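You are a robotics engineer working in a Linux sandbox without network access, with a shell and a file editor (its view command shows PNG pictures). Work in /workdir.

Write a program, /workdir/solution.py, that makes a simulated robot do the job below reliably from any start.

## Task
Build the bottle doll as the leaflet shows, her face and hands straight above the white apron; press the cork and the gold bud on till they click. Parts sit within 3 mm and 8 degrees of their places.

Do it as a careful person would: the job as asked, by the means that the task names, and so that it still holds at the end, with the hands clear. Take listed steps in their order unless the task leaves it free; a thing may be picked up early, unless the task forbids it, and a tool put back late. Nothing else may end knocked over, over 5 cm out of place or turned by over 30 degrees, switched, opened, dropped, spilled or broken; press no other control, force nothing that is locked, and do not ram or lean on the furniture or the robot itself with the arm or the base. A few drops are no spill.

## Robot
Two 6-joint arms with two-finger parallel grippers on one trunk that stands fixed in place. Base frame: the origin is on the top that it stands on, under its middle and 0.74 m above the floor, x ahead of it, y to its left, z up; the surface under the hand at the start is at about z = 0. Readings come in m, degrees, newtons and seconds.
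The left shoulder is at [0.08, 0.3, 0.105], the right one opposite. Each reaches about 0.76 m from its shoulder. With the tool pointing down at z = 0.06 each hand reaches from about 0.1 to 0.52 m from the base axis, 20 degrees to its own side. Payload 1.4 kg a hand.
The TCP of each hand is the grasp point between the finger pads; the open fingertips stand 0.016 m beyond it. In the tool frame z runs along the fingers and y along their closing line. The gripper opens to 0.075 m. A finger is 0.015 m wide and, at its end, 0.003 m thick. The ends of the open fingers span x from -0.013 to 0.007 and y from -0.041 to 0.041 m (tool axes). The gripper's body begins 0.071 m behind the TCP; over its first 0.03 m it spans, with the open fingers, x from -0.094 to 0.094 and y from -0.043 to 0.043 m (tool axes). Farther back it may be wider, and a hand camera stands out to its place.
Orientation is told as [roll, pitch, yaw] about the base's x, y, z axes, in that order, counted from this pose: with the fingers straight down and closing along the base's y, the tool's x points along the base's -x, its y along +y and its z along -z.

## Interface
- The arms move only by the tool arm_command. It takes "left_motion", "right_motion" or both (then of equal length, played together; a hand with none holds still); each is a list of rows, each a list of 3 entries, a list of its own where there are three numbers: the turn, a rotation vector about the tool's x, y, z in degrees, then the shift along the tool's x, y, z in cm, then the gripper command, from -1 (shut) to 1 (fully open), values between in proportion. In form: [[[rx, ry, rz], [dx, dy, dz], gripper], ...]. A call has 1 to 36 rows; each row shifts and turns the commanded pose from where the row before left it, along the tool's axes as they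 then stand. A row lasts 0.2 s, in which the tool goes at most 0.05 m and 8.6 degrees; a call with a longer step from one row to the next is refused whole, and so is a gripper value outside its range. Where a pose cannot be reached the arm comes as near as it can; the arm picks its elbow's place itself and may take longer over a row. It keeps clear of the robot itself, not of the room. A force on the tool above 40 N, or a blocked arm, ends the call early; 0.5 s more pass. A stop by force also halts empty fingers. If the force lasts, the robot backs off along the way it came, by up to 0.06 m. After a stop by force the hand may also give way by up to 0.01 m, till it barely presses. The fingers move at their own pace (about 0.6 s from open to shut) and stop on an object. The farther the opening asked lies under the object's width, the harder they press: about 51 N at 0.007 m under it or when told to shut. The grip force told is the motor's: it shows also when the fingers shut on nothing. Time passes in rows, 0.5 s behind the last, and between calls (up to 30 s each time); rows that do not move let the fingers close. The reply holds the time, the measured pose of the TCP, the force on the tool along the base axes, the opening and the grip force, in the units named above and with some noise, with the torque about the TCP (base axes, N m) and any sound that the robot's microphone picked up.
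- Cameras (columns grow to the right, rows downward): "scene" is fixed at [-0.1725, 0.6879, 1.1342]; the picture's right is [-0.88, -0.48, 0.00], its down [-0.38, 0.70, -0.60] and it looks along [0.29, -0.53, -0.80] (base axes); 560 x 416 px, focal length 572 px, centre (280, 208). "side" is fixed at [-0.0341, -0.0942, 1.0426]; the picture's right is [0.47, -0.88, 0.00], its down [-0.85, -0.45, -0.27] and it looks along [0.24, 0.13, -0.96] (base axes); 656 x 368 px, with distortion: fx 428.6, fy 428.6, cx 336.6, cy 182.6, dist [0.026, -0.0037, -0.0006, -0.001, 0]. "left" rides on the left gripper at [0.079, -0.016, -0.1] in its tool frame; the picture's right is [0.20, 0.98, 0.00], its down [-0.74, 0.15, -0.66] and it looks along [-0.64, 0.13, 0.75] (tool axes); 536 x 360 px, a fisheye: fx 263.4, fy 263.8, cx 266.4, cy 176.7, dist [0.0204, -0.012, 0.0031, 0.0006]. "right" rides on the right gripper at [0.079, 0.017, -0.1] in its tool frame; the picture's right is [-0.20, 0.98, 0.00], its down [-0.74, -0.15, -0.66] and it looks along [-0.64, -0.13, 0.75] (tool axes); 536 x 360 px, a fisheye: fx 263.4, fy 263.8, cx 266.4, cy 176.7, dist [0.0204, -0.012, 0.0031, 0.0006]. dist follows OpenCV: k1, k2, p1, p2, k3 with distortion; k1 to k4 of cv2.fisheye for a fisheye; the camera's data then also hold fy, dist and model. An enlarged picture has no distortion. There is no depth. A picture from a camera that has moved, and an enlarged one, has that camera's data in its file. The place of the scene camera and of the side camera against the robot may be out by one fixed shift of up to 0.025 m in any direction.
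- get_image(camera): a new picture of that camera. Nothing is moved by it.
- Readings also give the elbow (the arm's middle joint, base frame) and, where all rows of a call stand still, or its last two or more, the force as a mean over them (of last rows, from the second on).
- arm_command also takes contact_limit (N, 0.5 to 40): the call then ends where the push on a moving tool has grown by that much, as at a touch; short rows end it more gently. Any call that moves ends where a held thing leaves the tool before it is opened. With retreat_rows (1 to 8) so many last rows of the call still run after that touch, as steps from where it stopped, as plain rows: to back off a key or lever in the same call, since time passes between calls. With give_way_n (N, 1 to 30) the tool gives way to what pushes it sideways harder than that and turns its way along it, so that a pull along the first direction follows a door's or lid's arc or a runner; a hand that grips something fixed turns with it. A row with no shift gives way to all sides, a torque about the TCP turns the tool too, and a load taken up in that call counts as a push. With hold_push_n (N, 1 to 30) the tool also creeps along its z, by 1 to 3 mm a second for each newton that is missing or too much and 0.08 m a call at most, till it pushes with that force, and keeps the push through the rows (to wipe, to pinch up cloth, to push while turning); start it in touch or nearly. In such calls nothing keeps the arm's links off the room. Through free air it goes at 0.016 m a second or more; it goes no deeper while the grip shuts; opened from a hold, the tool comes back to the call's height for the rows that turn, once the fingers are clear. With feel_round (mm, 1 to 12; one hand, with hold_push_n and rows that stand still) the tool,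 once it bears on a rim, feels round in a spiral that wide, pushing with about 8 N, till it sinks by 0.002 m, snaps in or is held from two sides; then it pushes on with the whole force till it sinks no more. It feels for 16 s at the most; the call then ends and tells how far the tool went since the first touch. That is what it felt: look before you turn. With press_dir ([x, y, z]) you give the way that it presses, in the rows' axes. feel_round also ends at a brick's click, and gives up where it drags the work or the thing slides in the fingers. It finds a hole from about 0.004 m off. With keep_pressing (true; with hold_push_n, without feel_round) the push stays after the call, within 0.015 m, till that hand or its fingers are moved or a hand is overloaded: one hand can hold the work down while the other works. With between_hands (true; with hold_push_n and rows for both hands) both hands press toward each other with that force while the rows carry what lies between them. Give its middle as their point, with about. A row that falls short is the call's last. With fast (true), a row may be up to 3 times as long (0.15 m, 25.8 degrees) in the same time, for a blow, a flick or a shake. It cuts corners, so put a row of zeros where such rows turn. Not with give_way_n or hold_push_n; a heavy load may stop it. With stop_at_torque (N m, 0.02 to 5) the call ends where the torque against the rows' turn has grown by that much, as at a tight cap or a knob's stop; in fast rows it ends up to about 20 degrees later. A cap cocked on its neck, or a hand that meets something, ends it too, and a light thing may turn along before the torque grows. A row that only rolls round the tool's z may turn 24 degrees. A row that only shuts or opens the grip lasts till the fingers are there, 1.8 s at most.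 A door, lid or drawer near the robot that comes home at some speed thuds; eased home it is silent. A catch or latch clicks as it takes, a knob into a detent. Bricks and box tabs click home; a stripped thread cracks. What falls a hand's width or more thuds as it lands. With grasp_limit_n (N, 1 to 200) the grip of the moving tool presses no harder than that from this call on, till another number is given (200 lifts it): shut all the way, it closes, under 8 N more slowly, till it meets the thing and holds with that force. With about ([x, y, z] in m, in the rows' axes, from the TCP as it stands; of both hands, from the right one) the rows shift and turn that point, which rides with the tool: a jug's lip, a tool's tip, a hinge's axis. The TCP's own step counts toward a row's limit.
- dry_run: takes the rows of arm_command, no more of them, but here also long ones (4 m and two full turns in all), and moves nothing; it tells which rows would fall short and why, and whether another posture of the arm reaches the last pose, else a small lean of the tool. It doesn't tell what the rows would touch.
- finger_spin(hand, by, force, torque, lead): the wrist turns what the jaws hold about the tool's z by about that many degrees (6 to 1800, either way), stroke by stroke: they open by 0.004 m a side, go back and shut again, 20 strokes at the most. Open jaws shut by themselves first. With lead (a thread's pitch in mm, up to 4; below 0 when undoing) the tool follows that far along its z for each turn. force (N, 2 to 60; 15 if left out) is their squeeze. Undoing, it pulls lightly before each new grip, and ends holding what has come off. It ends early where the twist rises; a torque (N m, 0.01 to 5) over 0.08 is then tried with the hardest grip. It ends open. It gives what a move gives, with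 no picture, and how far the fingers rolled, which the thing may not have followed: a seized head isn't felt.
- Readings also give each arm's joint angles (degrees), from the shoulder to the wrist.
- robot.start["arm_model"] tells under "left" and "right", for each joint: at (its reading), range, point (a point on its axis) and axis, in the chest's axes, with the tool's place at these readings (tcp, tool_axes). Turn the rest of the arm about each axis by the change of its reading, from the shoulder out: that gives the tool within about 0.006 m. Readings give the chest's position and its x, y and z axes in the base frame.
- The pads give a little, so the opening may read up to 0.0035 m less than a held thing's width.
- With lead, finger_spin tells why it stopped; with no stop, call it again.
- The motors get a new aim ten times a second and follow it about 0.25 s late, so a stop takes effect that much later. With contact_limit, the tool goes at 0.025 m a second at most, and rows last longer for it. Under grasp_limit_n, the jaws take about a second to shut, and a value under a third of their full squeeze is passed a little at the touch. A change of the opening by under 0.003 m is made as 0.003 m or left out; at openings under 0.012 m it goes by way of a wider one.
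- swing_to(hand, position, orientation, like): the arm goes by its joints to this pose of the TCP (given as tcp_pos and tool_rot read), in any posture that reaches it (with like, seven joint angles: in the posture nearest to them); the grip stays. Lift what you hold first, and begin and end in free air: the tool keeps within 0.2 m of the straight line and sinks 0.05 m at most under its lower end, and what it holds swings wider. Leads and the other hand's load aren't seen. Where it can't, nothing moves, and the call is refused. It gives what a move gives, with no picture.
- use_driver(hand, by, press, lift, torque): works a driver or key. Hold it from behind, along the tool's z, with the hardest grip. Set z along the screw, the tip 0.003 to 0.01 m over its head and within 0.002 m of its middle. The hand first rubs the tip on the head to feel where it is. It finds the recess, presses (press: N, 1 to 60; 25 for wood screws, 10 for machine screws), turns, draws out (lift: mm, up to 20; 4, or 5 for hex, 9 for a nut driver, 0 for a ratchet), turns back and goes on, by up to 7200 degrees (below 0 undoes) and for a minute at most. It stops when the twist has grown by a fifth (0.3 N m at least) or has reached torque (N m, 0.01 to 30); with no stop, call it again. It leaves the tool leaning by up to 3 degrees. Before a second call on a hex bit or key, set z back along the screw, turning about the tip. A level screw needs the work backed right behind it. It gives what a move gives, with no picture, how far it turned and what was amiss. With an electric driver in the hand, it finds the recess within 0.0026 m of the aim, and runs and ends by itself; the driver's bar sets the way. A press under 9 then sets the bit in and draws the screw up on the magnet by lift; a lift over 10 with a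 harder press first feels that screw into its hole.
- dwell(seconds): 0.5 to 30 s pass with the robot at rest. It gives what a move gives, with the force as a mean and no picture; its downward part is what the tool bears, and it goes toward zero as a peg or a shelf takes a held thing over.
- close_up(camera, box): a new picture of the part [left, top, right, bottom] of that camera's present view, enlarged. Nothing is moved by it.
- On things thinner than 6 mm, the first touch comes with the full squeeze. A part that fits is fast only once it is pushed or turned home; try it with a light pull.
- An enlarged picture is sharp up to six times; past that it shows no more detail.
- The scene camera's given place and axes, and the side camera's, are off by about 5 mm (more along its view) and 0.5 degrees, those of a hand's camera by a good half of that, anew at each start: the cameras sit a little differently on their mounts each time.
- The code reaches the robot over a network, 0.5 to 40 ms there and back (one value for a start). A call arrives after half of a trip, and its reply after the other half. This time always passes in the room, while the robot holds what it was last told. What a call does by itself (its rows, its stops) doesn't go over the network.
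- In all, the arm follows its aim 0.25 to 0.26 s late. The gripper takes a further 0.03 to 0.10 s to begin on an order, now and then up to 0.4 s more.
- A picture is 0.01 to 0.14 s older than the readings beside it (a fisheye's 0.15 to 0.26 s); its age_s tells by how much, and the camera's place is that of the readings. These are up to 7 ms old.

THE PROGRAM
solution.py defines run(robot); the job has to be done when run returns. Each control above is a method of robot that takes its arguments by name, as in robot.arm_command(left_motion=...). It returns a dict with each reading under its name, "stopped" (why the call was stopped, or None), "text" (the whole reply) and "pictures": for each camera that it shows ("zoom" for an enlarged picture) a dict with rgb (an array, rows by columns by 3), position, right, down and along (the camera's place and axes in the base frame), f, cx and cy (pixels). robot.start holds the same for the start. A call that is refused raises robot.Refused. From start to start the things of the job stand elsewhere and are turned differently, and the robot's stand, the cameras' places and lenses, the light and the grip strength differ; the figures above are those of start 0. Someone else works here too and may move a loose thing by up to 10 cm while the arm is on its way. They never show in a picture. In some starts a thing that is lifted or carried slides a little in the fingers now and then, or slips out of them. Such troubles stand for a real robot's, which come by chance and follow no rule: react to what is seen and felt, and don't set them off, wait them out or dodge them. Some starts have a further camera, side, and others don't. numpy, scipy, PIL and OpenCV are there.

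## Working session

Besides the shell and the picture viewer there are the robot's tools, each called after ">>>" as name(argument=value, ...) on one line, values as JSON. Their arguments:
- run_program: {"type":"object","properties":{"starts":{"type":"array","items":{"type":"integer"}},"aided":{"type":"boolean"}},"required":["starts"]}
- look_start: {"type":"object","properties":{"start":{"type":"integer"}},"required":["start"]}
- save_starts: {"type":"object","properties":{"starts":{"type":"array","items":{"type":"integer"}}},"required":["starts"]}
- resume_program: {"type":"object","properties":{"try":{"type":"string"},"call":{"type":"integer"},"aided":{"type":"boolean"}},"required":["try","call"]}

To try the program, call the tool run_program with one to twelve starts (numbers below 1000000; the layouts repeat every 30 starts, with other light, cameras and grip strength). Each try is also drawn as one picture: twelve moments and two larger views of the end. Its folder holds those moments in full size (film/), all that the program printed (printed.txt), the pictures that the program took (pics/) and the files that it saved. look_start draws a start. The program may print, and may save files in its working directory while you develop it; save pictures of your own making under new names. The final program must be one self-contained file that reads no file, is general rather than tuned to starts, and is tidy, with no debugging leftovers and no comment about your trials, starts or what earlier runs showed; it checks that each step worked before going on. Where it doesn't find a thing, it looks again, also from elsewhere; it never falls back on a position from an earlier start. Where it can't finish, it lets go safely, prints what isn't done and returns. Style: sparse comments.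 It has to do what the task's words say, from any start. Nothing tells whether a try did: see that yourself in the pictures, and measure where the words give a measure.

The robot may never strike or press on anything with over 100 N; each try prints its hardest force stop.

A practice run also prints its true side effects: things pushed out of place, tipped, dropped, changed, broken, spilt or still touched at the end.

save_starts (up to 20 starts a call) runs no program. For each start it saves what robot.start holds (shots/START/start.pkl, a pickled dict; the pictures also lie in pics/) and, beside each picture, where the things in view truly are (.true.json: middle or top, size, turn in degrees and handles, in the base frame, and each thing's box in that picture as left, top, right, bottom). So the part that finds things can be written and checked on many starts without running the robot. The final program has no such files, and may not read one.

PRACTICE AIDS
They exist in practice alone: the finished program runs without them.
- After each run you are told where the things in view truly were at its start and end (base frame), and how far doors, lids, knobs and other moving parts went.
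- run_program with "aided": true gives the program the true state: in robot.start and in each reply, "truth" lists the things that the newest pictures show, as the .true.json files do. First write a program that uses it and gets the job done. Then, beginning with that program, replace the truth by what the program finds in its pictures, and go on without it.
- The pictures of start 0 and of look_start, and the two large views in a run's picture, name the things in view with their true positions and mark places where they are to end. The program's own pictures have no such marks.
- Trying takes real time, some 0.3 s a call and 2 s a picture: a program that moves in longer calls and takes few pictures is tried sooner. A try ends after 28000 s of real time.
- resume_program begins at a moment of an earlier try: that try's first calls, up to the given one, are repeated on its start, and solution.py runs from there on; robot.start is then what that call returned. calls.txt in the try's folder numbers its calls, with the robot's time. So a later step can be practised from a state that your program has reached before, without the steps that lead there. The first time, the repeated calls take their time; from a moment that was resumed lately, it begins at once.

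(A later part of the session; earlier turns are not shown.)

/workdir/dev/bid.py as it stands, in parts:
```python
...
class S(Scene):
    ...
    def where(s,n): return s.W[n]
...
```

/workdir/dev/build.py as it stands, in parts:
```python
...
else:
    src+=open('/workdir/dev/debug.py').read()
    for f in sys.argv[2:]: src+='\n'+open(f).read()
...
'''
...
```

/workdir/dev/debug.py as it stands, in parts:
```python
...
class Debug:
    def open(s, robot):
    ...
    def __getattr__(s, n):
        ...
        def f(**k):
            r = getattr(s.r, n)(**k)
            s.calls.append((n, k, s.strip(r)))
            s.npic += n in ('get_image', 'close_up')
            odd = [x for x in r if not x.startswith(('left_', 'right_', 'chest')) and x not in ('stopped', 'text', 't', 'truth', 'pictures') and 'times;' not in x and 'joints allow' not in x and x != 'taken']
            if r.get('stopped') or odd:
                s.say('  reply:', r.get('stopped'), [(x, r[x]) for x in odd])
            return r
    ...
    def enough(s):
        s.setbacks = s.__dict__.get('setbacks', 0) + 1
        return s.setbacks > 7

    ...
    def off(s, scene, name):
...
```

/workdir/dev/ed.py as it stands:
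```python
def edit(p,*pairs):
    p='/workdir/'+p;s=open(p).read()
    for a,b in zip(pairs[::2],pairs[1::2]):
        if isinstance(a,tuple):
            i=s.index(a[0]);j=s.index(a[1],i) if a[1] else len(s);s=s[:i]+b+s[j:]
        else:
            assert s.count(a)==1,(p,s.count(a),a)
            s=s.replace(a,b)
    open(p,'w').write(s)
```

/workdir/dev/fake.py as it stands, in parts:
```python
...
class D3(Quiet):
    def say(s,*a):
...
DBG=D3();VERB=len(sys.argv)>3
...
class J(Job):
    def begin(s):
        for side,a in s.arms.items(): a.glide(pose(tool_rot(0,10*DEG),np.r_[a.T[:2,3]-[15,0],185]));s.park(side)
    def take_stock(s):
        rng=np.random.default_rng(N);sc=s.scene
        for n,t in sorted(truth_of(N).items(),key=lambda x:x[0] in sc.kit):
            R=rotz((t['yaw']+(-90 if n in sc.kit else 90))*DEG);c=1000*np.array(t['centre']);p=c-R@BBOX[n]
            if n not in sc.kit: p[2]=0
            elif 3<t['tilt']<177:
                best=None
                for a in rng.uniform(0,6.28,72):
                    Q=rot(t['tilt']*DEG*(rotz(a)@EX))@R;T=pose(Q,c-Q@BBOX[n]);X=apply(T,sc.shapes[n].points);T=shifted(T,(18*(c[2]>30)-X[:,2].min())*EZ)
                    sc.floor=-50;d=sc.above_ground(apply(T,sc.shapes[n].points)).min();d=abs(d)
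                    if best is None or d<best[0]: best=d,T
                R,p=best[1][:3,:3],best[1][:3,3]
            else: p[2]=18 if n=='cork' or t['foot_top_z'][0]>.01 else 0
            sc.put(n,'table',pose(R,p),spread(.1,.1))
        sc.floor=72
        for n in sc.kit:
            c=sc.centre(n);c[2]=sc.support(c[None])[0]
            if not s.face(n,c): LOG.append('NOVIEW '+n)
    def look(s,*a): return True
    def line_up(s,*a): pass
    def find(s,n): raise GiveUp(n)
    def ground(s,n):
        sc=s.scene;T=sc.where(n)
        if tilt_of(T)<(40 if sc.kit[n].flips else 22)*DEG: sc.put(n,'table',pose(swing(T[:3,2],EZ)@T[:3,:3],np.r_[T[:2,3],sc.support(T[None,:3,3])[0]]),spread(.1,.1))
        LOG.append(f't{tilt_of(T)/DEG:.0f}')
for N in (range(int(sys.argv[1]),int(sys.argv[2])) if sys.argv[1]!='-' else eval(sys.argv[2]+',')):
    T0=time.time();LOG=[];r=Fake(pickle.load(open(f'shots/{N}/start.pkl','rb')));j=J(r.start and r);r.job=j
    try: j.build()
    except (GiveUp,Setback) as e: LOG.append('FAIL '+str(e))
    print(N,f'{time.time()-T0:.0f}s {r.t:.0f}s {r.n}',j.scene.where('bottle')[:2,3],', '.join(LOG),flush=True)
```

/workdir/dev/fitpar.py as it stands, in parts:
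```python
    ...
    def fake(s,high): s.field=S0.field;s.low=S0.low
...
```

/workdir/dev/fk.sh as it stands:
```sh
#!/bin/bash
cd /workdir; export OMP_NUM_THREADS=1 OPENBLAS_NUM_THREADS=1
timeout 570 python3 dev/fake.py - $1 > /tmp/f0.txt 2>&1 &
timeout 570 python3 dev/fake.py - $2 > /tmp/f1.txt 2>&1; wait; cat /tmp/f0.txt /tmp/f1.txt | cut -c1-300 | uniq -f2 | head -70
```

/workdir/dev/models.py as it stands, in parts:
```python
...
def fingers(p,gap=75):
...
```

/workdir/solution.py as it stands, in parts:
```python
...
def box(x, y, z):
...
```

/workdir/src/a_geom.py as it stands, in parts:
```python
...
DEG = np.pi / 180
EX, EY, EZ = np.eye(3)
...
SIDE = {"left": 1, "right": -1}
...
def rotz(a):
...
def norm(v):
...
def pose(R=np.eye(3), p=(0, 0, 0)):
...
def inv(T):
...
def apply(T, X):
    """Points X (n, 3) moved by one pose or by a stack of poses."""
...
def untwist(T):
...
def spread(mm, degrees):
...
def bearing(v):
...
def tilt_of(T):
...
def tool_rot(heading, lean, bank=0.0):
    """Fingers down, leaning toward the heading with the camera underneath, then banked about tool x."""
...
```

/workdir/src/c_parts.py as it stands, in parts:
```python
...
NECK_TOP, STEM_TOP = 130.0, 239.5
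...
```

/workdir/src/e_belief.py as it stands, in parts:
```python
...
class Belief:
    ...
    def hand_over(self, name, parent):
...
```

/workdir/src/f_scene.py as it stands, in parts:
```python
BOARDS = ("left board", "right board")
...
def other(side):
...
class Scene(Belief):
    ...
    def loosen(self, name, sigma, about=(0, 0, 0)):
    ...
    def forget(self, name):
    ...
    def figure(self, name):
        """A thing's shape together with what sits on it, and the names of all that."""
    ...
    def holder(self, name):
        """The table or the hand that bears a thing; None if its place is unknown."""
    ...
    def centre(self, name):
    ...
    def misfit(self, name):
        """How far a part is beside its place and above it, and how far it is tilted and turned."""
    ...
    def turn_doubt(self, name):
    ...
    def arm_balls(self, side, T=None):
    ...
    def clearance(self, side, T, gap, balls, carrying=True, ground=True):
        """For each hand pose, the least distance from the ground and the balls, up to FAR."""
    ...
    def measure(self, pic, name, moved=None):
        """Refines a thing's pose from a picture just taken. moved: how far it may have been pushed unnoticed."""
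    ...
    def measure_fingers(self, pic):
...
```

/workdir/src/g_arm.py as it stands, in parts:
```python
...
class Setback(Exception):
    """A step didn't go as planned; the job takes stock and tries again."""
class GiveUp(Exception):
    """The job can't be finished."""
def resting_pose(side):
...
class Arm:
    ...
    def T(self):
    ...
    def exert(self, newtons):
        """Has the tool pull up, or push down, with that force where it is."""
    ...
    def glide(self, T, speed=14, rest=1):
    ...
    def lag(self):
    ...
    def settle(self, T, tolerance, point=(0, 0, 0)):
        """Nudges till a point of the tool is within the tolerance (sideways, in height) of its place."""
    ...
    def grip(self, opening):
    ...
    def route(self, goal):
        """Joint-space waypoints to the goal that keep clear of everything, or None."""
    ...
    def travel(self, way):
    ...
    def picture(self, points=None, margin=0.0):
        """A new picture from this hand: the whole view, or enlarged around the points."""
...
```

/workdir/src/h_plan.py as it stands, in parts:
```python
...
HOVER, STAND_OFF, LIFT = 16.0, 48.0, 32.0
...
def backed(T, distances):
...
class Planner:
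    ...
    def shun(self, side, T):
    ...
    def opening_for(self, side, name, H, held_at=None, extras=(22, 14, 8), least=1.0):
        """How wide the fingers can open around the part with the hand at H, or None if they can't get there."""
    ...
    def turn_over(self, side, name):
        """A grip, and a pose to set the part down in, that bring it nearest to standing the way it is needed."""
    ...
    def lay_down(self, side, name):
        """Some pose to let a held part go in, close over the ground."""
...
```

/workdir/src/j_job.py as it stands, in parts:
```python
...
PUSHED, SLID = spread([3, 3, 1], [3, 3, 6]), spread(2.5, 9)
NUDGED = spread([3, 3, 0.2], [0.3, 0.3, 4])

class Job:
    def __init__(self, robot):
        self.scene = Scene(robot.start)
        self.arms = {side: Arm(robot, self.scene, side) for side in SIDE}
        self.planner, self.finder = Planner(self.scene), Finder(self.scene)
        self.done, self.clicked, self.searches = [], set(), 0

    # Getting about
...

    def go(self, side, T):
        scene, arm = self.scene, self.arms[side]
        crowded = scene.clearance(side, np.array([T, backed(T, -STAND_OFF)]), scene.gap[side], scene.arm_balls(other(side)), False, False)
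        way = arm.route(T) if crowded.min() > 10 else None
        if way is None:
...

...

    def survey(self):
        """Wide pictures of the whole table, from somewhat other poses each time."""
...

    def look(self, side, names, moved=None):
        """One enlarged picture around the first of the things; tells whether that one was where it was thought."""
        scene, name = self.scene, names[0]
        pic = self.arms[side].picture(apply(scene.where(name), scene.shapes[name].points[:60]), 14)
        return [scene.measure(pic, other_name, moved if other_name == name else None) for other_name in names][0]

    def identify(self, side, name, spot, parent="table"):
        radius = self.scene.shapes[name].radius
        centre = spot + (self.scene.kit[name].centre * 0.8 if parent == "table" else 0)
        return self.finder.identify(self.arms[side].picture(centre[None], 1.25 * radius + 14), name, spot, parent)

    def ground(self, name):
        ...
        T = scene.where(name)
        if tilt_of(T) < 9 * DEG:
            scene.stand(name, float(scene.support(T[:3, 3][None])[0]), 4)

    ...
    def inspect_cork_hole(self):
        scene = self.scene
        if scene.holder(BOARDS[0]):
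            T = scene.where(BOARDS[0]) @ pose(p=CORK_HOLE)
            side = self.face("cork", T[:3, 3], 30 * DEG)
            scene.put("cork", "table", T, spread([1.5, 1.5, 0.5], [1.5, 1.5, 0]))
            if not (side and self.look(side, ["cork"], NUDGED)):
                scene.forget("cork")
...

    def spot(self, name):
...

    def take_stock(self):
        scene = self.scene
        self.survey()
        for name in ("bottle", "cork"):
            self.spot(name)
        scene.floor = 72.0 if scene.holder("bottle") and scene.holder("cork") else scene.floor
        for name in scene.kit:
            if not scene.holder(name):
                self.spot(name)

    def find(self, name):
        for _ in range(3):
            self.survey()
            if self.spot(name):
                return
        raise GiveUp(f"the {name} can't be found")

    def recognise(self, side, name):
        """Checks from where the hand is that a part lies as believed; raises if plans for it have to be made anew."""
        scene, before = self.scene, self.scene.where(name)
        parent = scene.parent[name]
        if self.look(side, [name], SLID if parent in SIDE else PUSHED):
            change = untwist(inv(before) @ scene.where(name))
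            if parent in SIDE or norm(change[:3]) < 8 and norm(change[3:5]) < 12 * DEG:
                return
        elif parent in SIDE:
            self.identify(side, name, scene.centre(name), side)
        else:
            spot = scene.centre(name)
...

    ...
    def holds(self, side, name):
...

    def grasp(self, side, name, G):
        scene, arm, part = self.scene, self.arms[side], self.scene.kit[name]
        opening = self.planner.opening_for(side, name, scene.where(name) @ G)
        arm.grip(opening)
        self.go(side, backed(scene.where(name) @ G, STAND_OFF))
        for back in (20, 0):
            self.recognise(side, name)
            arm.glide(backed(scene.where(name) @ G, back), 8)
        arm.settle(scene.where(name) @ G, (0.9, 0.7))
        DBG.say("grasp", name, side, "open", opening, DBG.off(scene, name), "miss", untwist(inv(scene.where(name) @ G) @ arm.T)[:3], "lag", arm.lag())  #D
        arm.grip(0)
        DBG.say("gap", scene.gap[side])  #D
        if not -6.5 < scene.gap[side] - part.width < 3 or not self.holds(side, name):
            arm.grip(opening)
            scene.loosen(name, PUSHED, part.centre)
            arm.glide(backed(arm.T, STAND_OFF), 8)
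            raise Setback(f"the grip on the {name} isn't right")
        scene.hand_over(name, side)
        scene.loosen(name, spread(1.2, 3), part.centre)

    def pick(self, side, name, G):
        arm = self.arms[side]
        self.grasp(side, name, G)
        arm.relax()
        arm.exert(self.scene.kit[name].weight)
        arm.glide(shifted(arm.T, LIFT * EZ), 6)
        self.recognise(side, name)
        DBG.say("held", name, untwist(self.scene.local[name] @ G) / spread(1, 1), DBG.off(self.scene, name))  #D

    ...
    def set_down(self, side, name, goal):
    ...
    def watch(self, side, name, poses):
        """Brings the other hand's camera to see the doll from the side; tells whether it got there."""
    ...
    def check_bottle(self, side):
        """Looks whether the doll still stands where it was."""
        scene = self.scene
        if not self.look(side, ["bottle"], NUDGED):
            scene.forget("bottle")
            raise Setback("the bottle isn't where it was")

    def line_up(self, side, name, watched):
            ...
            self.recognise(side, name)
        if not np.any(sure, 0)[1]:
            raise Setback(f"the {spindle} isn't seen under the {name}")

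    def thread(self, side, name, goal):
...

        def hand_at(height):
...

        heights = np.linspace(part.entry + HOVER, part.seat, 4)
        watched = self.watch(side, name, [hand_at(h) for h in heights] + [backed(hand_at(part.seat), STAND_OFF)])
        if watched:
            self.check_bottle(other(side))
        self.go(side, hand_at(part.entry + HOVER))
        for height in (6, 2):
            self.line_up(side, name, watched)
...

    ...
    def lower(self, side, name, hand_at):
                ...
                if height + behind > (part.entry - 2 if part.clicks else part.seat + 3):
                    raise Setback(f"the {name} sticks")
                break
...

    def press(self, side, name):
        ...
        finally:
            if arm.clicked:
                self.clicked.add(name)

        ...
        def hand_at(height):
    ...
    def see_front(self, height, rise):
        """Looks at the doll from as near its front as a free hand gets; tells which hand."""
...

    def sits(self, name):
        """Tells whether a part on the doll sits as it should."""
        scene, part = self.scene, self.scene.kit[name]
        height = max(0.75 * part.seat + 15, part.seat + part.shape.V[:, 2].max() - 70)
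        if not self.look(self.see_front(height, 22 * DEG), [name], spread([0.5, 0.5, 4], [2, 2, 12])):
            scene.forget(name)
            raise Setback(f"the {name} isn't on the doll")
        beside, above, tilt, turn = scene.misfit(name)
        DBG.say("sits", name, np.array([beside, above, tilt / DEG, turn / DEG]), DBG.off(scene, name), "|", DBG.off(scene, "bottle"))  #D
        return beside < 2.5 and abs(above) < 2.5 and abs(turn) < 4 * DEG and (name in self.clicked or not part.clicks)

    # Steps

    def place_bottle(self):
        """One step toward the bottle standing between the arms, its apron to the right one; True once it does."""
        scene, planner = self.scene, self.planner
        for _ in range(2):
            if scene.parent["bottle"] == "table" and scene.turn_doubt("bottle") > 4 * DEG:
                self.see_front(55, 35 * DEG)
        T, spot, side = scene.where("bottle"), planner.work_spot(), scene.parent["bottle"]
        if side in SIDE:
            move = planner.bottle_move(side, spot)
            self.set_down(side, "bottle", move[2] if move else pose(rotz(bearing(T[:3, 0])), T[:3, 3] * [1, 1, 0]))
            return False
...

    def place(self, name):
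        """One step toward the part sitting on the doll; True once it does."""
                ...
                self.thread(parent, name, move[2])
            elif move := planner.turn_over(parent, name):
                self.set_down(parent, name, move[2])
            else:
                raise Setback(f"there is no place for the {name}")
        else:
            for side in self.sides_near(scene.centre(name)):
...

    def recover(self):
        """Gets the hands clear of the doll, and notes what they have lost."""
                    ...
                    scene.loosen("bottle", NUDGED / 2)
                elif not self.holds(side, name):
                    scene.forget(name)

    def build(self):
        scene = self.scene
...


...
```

```bash
cd /workdir && cat > /tmp/e.py <<'E'
exec(open('/workdir/dev/ed.py').read())
edit('src/j_job.py',
'''        self.done, self.clicked, self.searches = [], set(), 0
''','''        self.done, self.pressed, self.adjusted, self.searches = set(), set(), [], 0
''',
('    def go(self, side, T):','    def survey'),
'''    def go(self, side, T, ahead=0.0):
        """Travels to T; the other arm makes way if need be, also for a further move ahead along the fingers."""
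        scene, arm = self.scene, self.arms[side]
        room = scene.clearance(side, backed(T, np.array([0, -ahead])), scene.gap[side], scene.arm_balls(other(side)), False, False)
        way = arm.route(T) if room.min() > (10 if ahead else 0) else None
        if way is None:
            self.park(other(side))
            way = arm.route(T)
        try:
            if way is None:
                raise Setback(f"the {side} arm finds no free way")
            arm.travel(way)
        except Setback:
            self.planner.shun(side, T)
            raise

    def parked(self, side):
        return norm((self.arms[side].T - resting_pose(side))[:3, 3]) < 15

    def park(self, side):
        if not self.parked(side):
            way = self.arms[side].route(resting_pose(side))
            if way is None:
                raise Setback(f"the {side} arm finds no way back")
            self.arms[side].travel(way)

    # Looking

    def begin(self):
        """Raises each hand, and finds out how its camera sits by looking at its own fingers."""
        for side, arm in self.arms.items():
            if not self.parked(side):
                arm.glide(pose(tool_rot(0, 4 * DEG), np.r_[arm.T[:2, 3], max(150, arm.T[2, 3])]), rest=0)
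                arm.glide(pose(tool_rot(0, 10 * DEG), np.r_[arm.T[:2, 3] - [15, 0], max(185, arm.T[2, 3])]))
                for opening in (75, 30):
                    arm.grip(opening)
                    self.scene.measure_fingers(arm.picture(apply(arm.T, box([7], [-opening / 2 - 8, opening / 2 + 8], [-35, 18])), 8))
                self.park(side)
        return True

''',
'''apply(scene.where(name), scene.shapes[name].points[:60]), 14)
        return [scene.measure(pic, other_name, moved if other_name == name else None) for other_name in names][0]
''','''apply(scene.where(name), scene.figure(name)[0].points[:60]), 14)
        return scene.measure(pic, name, moved)
''',
'''    def look(self, side, names, moved=None):
        """One enlarged picture around the first of the things; tells whether that one was where it was thought."""
        scene, name = self.scene, names[0]
''','''    def look(self, side, name, moved):
        """Measures a thing in an enlarged picture; tells whether it was about where it was thought."""
        scene = self.scene
''',
'''        radius = self.scene.shapes[name].radius
        centre''','''        radius = self.scene.figure(name)[0].radius
        centre''',
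'1.25 * radius + 14), name, spot, parent)','1.2 * radius + 24), name, spot, parent)',
'''        if tilt_of(T) < 9 * DEG:
            scene.stand''','''        if tilt_of(T) < 9 * DEG and scene.parent[name] == "table":
            scene.stand''',
'''            return True
        return False

    def inspect_cork_hole''','''            return True
        if side:
            self.planner.shun(side, self.arms[side].T)
        return False

    def inspect_doll(self, name):
        """Looks whether a lost part has landed on the neck or stem."""
        scene, part = self.scene, self.scene.kit[name]
        side = self.see_front(part.seat + part.centre[2], 22 * DEG)
        if self.identify(side, name, apply(scene.where("bottle"), [part.seat * EZ + part.centre])[0], "bottle"):
            self.ground(name)
            if scene.misfit(name)[0] > 6:
                scene.forget(name)
        return scene.holder(name)

    def inspect_cork_hole''',
'self.look(side, ["cork"], NUDGED)','self.look(side, "cork", NUDGED)',
('    def take_stock','    def recognise'),
'''    def take_stock(self):
        """Finds everything, the tall things first: till then the hands stay above them."""
        scene = self.scene
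        for _ in range(3):
            self.survey()
            if all(scene.holder(name) for name in (*BOARDS, "leaflet")):
                break
        if not (scene.holder("bottle") or self.spot("bottle")):
            self.find("bottle")
        if scene.holder("cork") or self.spot("cork"):
            scene.floor = 72.0
        for name in scene.kit:
            if not scene.holder(name):
                self.spot(name)
        scene.floor = 0.0
        return True

    def find(self, name):
        for _ in range(3):
            self.survey()
            if self.spot(name) or name != "bottle" and self.inspect_doll(name):
                return
        raise GiveUp(f"the {name} can't be found")

''',
'self.look(side, [name], SLID if','self.look(side, name, SLID if',
'''            self.identify(side, name, scene.centre(name), side)
''','''            if self.holds(side, name) and self.identify(side, name, scene.centre(name), side):
                self.ground(name)
''',
('    def grasp','    def pick'),
'''    def grasp(self, side, name, G):
        scene, arm, part = self.scene, self.arms[side], self.scene.kit[name]
        H = scene.where(name) @ G
        opening = self.planner.opening_for(side, name, H) or part.width + 8
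        arm.grip(opening)
        self.go(side, backed(H, STAND_OFF), STAND_OFF)
        try:
            for back in (20, 0):
                self.recognise(side, name)
                H = scene.where(name) @ G
                arm.glide(backed(H, back), 8)
            arm.settle(H, (0.9, 0.7))
            DBG.say("grasp", name, side, "open", opening, DBG.off(scene, name), "miss", untwist(inv(H) @ arm.T)[:3], "lag", arm.lag(), "lean", round(np.arccos(-H[2, 2]) / DEG))  #D
            arm.grip(0)
            DBG.say("gap", round(scene.gap[side], 1))  #D
            if not -6.5 < scene.gap[side] - part.width < 3 or not self.holds(side, name):
                scene.loosen(name, PUSHED, part.centre)
                raise Setback(f"the grip on the {name} isn't right")
        except Setback:
            self.planner.shun(side, H)
            arm.grip(opening)
            arm.glide(backed(H, STAND_OFF), 8)
            raise
        scene.hand_over(name, side)
        scene.loosen(name, spread(1.2, 3), part.centre)

''',
'self.look(side, ["bottle"], NUDGED):\n            scene.forget','self.look(side, "bottle", NUDGED):\n            scene.forget',
'''        if not np.any(sure, 0)[1]:
''','''        if not np.any(sure, 0)[1]:
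            scene.loosen("bottle", 1.5 * NUDGED)
''',
'''        watched = self.watch(side, name, [hand_at(h) for h in heights] + [backed(hand_at(part.seat), STAND_OFF)])
        if watched:
            self.check_bottle(other(side))
        self.go(side, hand_at(part.entry + HOVER))
''','''        for _ in range(2):
            if watched := self.watch(side, name, [hand_at(h) for h in heights] + [backed(hand_at(part.seat), STAND_OFF)]):
                self.check_bottle(other(side))
            self.go(side, hand_at(part.entry + HOVER), 0 if watched else STAND_OFF)
            if watched := watched and not self.parked(other(side)):
                break
''',
'''        if watched:
            self.look(other(side), ["bottle"], NUDGED)
            self.look(other(side), [name], spread([0.5, 0.5, 4], [2, 2, 12]))
''','''        if watched:
            self.look(other(side), "bottle", NUDGED)
            self.look(other(side), name, STUCK)
''',
'''                    raise Setback(f"the {name} sticks")''','''                    self.planner.shun(side, arm.T)
                    raise Setback(f"the {name} sticks")''',
'''            if arm.clicked:
                self.clicked.add(name)''','''            if arm.clicked or newtons > 29:
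                self.pressed.add(name)''',
'''        scene = self.scene
        moves = {side''','''        scene = self.scene
        self.adjusted.append(name)
        moves = {side''',
('    def sits','    # Steps'),
'''    def sits(self, name):
        """Tells whether a part on the doll sits as it should; each try at bettering that makes it less fussy."""
        scene, part = self.scene, self.scene.kit[name]
        height = max(0.75 * part.seat + 15, part.seat + part.shape.V[:, 2].max() - 70)
        if not self.look(side := self.see_front(height, 22 * DEG), name, STUCK):
            self.planner.shun(side, self.arms[side].T)
            scene.forget(name)
            if not self.inspect_doll(name):
                raise Setback(f"the {name} isn't on the doll")
        beside, above, tilt, turn = scene.misfit(name)
        DBG.say("sits", name, np.array([beside, above, tilt / DEG, turn / DEG]), DBG.off(scene, name), "|", DBG.off(scene, "bottle"))  #D
        if part.clicks and (name not in self.pressed or above > 1.5):
            return False
        leeway = min(0.7 + 0.15 * (self.adjusted.count(name) + (name in self.done)), 1)
        beside += (STEM_TOP - NECK_TOP) * tilt * 0.8 * (name == "cork")
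        return beside < 3 * leeway and abs(above) < 2.5 and abs(turn) < 6 * DEG * leeway

''',
'''        for _ in range(2):
            if scene.parent["bottle"] == "table" and scene.turn_doubt("bottle") > 4 * DEG:
                self.see_front(55, 35 * DEG)
''','',
'''move[2] if move else pose(rotz(bearing(T[:3, 0])), T[:3, 3] * [1, 1, 0]))''','''move[2] if move else planner.lay_down(side, "bottle"))''',
'''            elif move := planner.turn_over(parent, name):
                self.set_down(parent, name, move[2])
            else:
                raise Setback(f"there is no place for the {name}")
''','''            else:
                move = planner.turn_over(parent, name)
                self.set_down(parent, name, move[2] if move else planner.lay_down(parent, name))
''',
'''                elif not self.holds(side, name):
                    scene.forget(name)
''','''                elif not self.holds(side, name):
                    scene.forget(name)
                    arm.exert(0)
''',
('    def build(self)',''),
'''    def step(self, name):
        scene = self.scene
        for needed in ("bottle", name):
            if not scene.holder(needed):
                self.find(needed)
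        for _ in range(2):
            if scene.parent["bottle"] == "table" and scene.turn_doubt("bottle") > 4 * DEG:
                self.see_front(55, 35 * DEG)
        return self.place_bottle() if name == "bottle" else self.place(name)

    def withdraw(self):
        """Puts down what the hands hold and takes them out of the way."""
        for side in SIDE:
            for name in self.scene.kit:
                if self.scene.parent.get(name) == side:
                    self.set_down(side, name, self.planner.lay_down(side, name))
        for side in sorted(SIDE, key=lambda side: self.arms[side].T[1, 3] * -SIDE[side]):
            self.park(side)
        return True

    def persist(self, tries, step, *arguments):
        """Repeats a step till it reports success, recovering from each setback."""
        upset, self.planner.shunned = step == self.withdraw, []
        for _ in range(tries):
            try:
                if upset:
                    self.recover()
                upset = False
                if step(*arguments):
                    return True
            except Setback as setback:
                DBG.say("SETBACK", setback)  #D
                if DBG.enough(): return False  #D
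                upset, self.trouble = True, setback
        return False

    def build(self):
        if not (self.persist(3, self.begin) and self.persist(4, self.take_stock)):
            raise GiveUp(self.trouble)
        for name in [*self.scene.kit, "head", "bodice"]:
            if not self.persist(24, self.step, name):
                self.done.discard(name)
                raise GiveUp(f"the {name} won't go into place")
            self.done.add(name)
            DBG.say("DONE", name)  #D


def run(robot):
    job = Job(robot)
    try:
        job.build()
        print("The doll is built.")
    except GiveUp as reason:
        DBG.say("GIVE UP", reason)  #D
        print(f"Stopped: {reason}. Not done: " + ", ".join(name for name in job.scene.kit if name not in job.done))
    if not job.persist(4, job.withdraw):
        print(f"The hands aren't clear: {job.trouble}.")
''',
'NUDGED = spread([3, 3, 0.2], [0.3, 0.3, 4])','NUDGED, STUCK = spread([3, 3, 0.2], [0.3, 0.3, 4]), spread([0.5, 0.5, 4], [2, 2, 12])',
'self.adjusted, self.searches = set(), set(), [], 0','self.adjusted = set(), set(), []\n        self.searches, self.trouble = 0, None',
)
s=open('dev/debug.py').read()
s=s.replace("and x != 'taken']","and x != 'taken' and 'so far' not in x]").replace("return s.setbacks > 7","return s.setbacks > 11 or s.t > 1500")
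open('dev/debug.py','w').write(s)
s=open('dev/fake.py').read()
s=s.replace("s.park(side)\n    def take","s.park(side)\n        return True\n    def take").replace("LOG.append('NOVIEW '+n)\n","LOG.append('NOVIEW '+n)\n        sc.floor=0;return True\n").replace("try: j.build()","try: j.build();j.withdraw()")
open('dev/fake.py','w').write(s)
E
python3 /tmp/e.py && python3 dev/build.py dev && dev/fk.sh 12,15,1,24 16,7,3,8
```

```text
2527 lines
12 41s 545s 350 [300.  10.] t0, sd, sash 1.09, bodic 1.15, neckl 1.43, cork 1.85, lean23 dq5, head 0.78, pad 1.69, large 0.8, small 1.03, bud 2.9, lean38 dq12
15 43s 551s 349 [310.   0.] t0, sd, sash 1.06, bodic 1.27, neckl 1.43, cork 1.87, lean30 dq8, head 1.07, pad 1.53, large 0.74, small None, small 2.25, bud 2.81, lean38 dq12
1 91s 615s 382 [300.4  39.7] t0, sd, sash 1.05, bodic 1.17, neckl 1.43, cork 1.81, lean23 dq5, head None, head None, t4, sd, head 1.07, pad 1.69, large 0.77, small 1.54, bud 3.18, lean38 dq12
24 58s 584s 361 [310.4   0.3] t0, sd, sash 1.06, bodic 1.13, neckl 1.43, cork 1.87, lean30 dq8, head 0.86, pad 1.14, large 1.36, small 1.13, bud 3.02, lean38 dq12
   37 SETBACK the small pot can't be gripped
16 37s 428s 268 [310.   0.] t0, sd, sash 1.06, bodic 1.19, neckl 1.43, cork 1.87, lean30 dq8, head 1.45, pad 0.96, large 0.76, small None, small None, FAIL small pot
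7 48s 545s 346 [310.3   0.3] NOVIEW pad, t0, sd, sash 1.04, bodic 1.22, neckl 1.43, cork 1.87, lean30 dq8, head 1.26, pad 1.06, large 1.75, small 1.03, bud 2.91, lean38 dq12
3 56s 621s 382 [310.  -0.] t0, sd, t0, sd, sash 1.13, bodic 1.12, neckl 1.43, cork 1.87, lean30 dq8, head 1.06, pad 1.94, large 0.92, small 1.44, bud 3.14, lean38 dq12
8 72s 694s 427 [310.3  -0.3] t0, sd, sash 1.04, bodic 1.11, neckl 1.43, cork 1.87, lean30 dq8, head None, t99, sd, head None, t38, sd, head None, t4, sd, head 0.85, pad 1.56, large 0.74, small 1.4, bud 2.84, lean38 dq12
```

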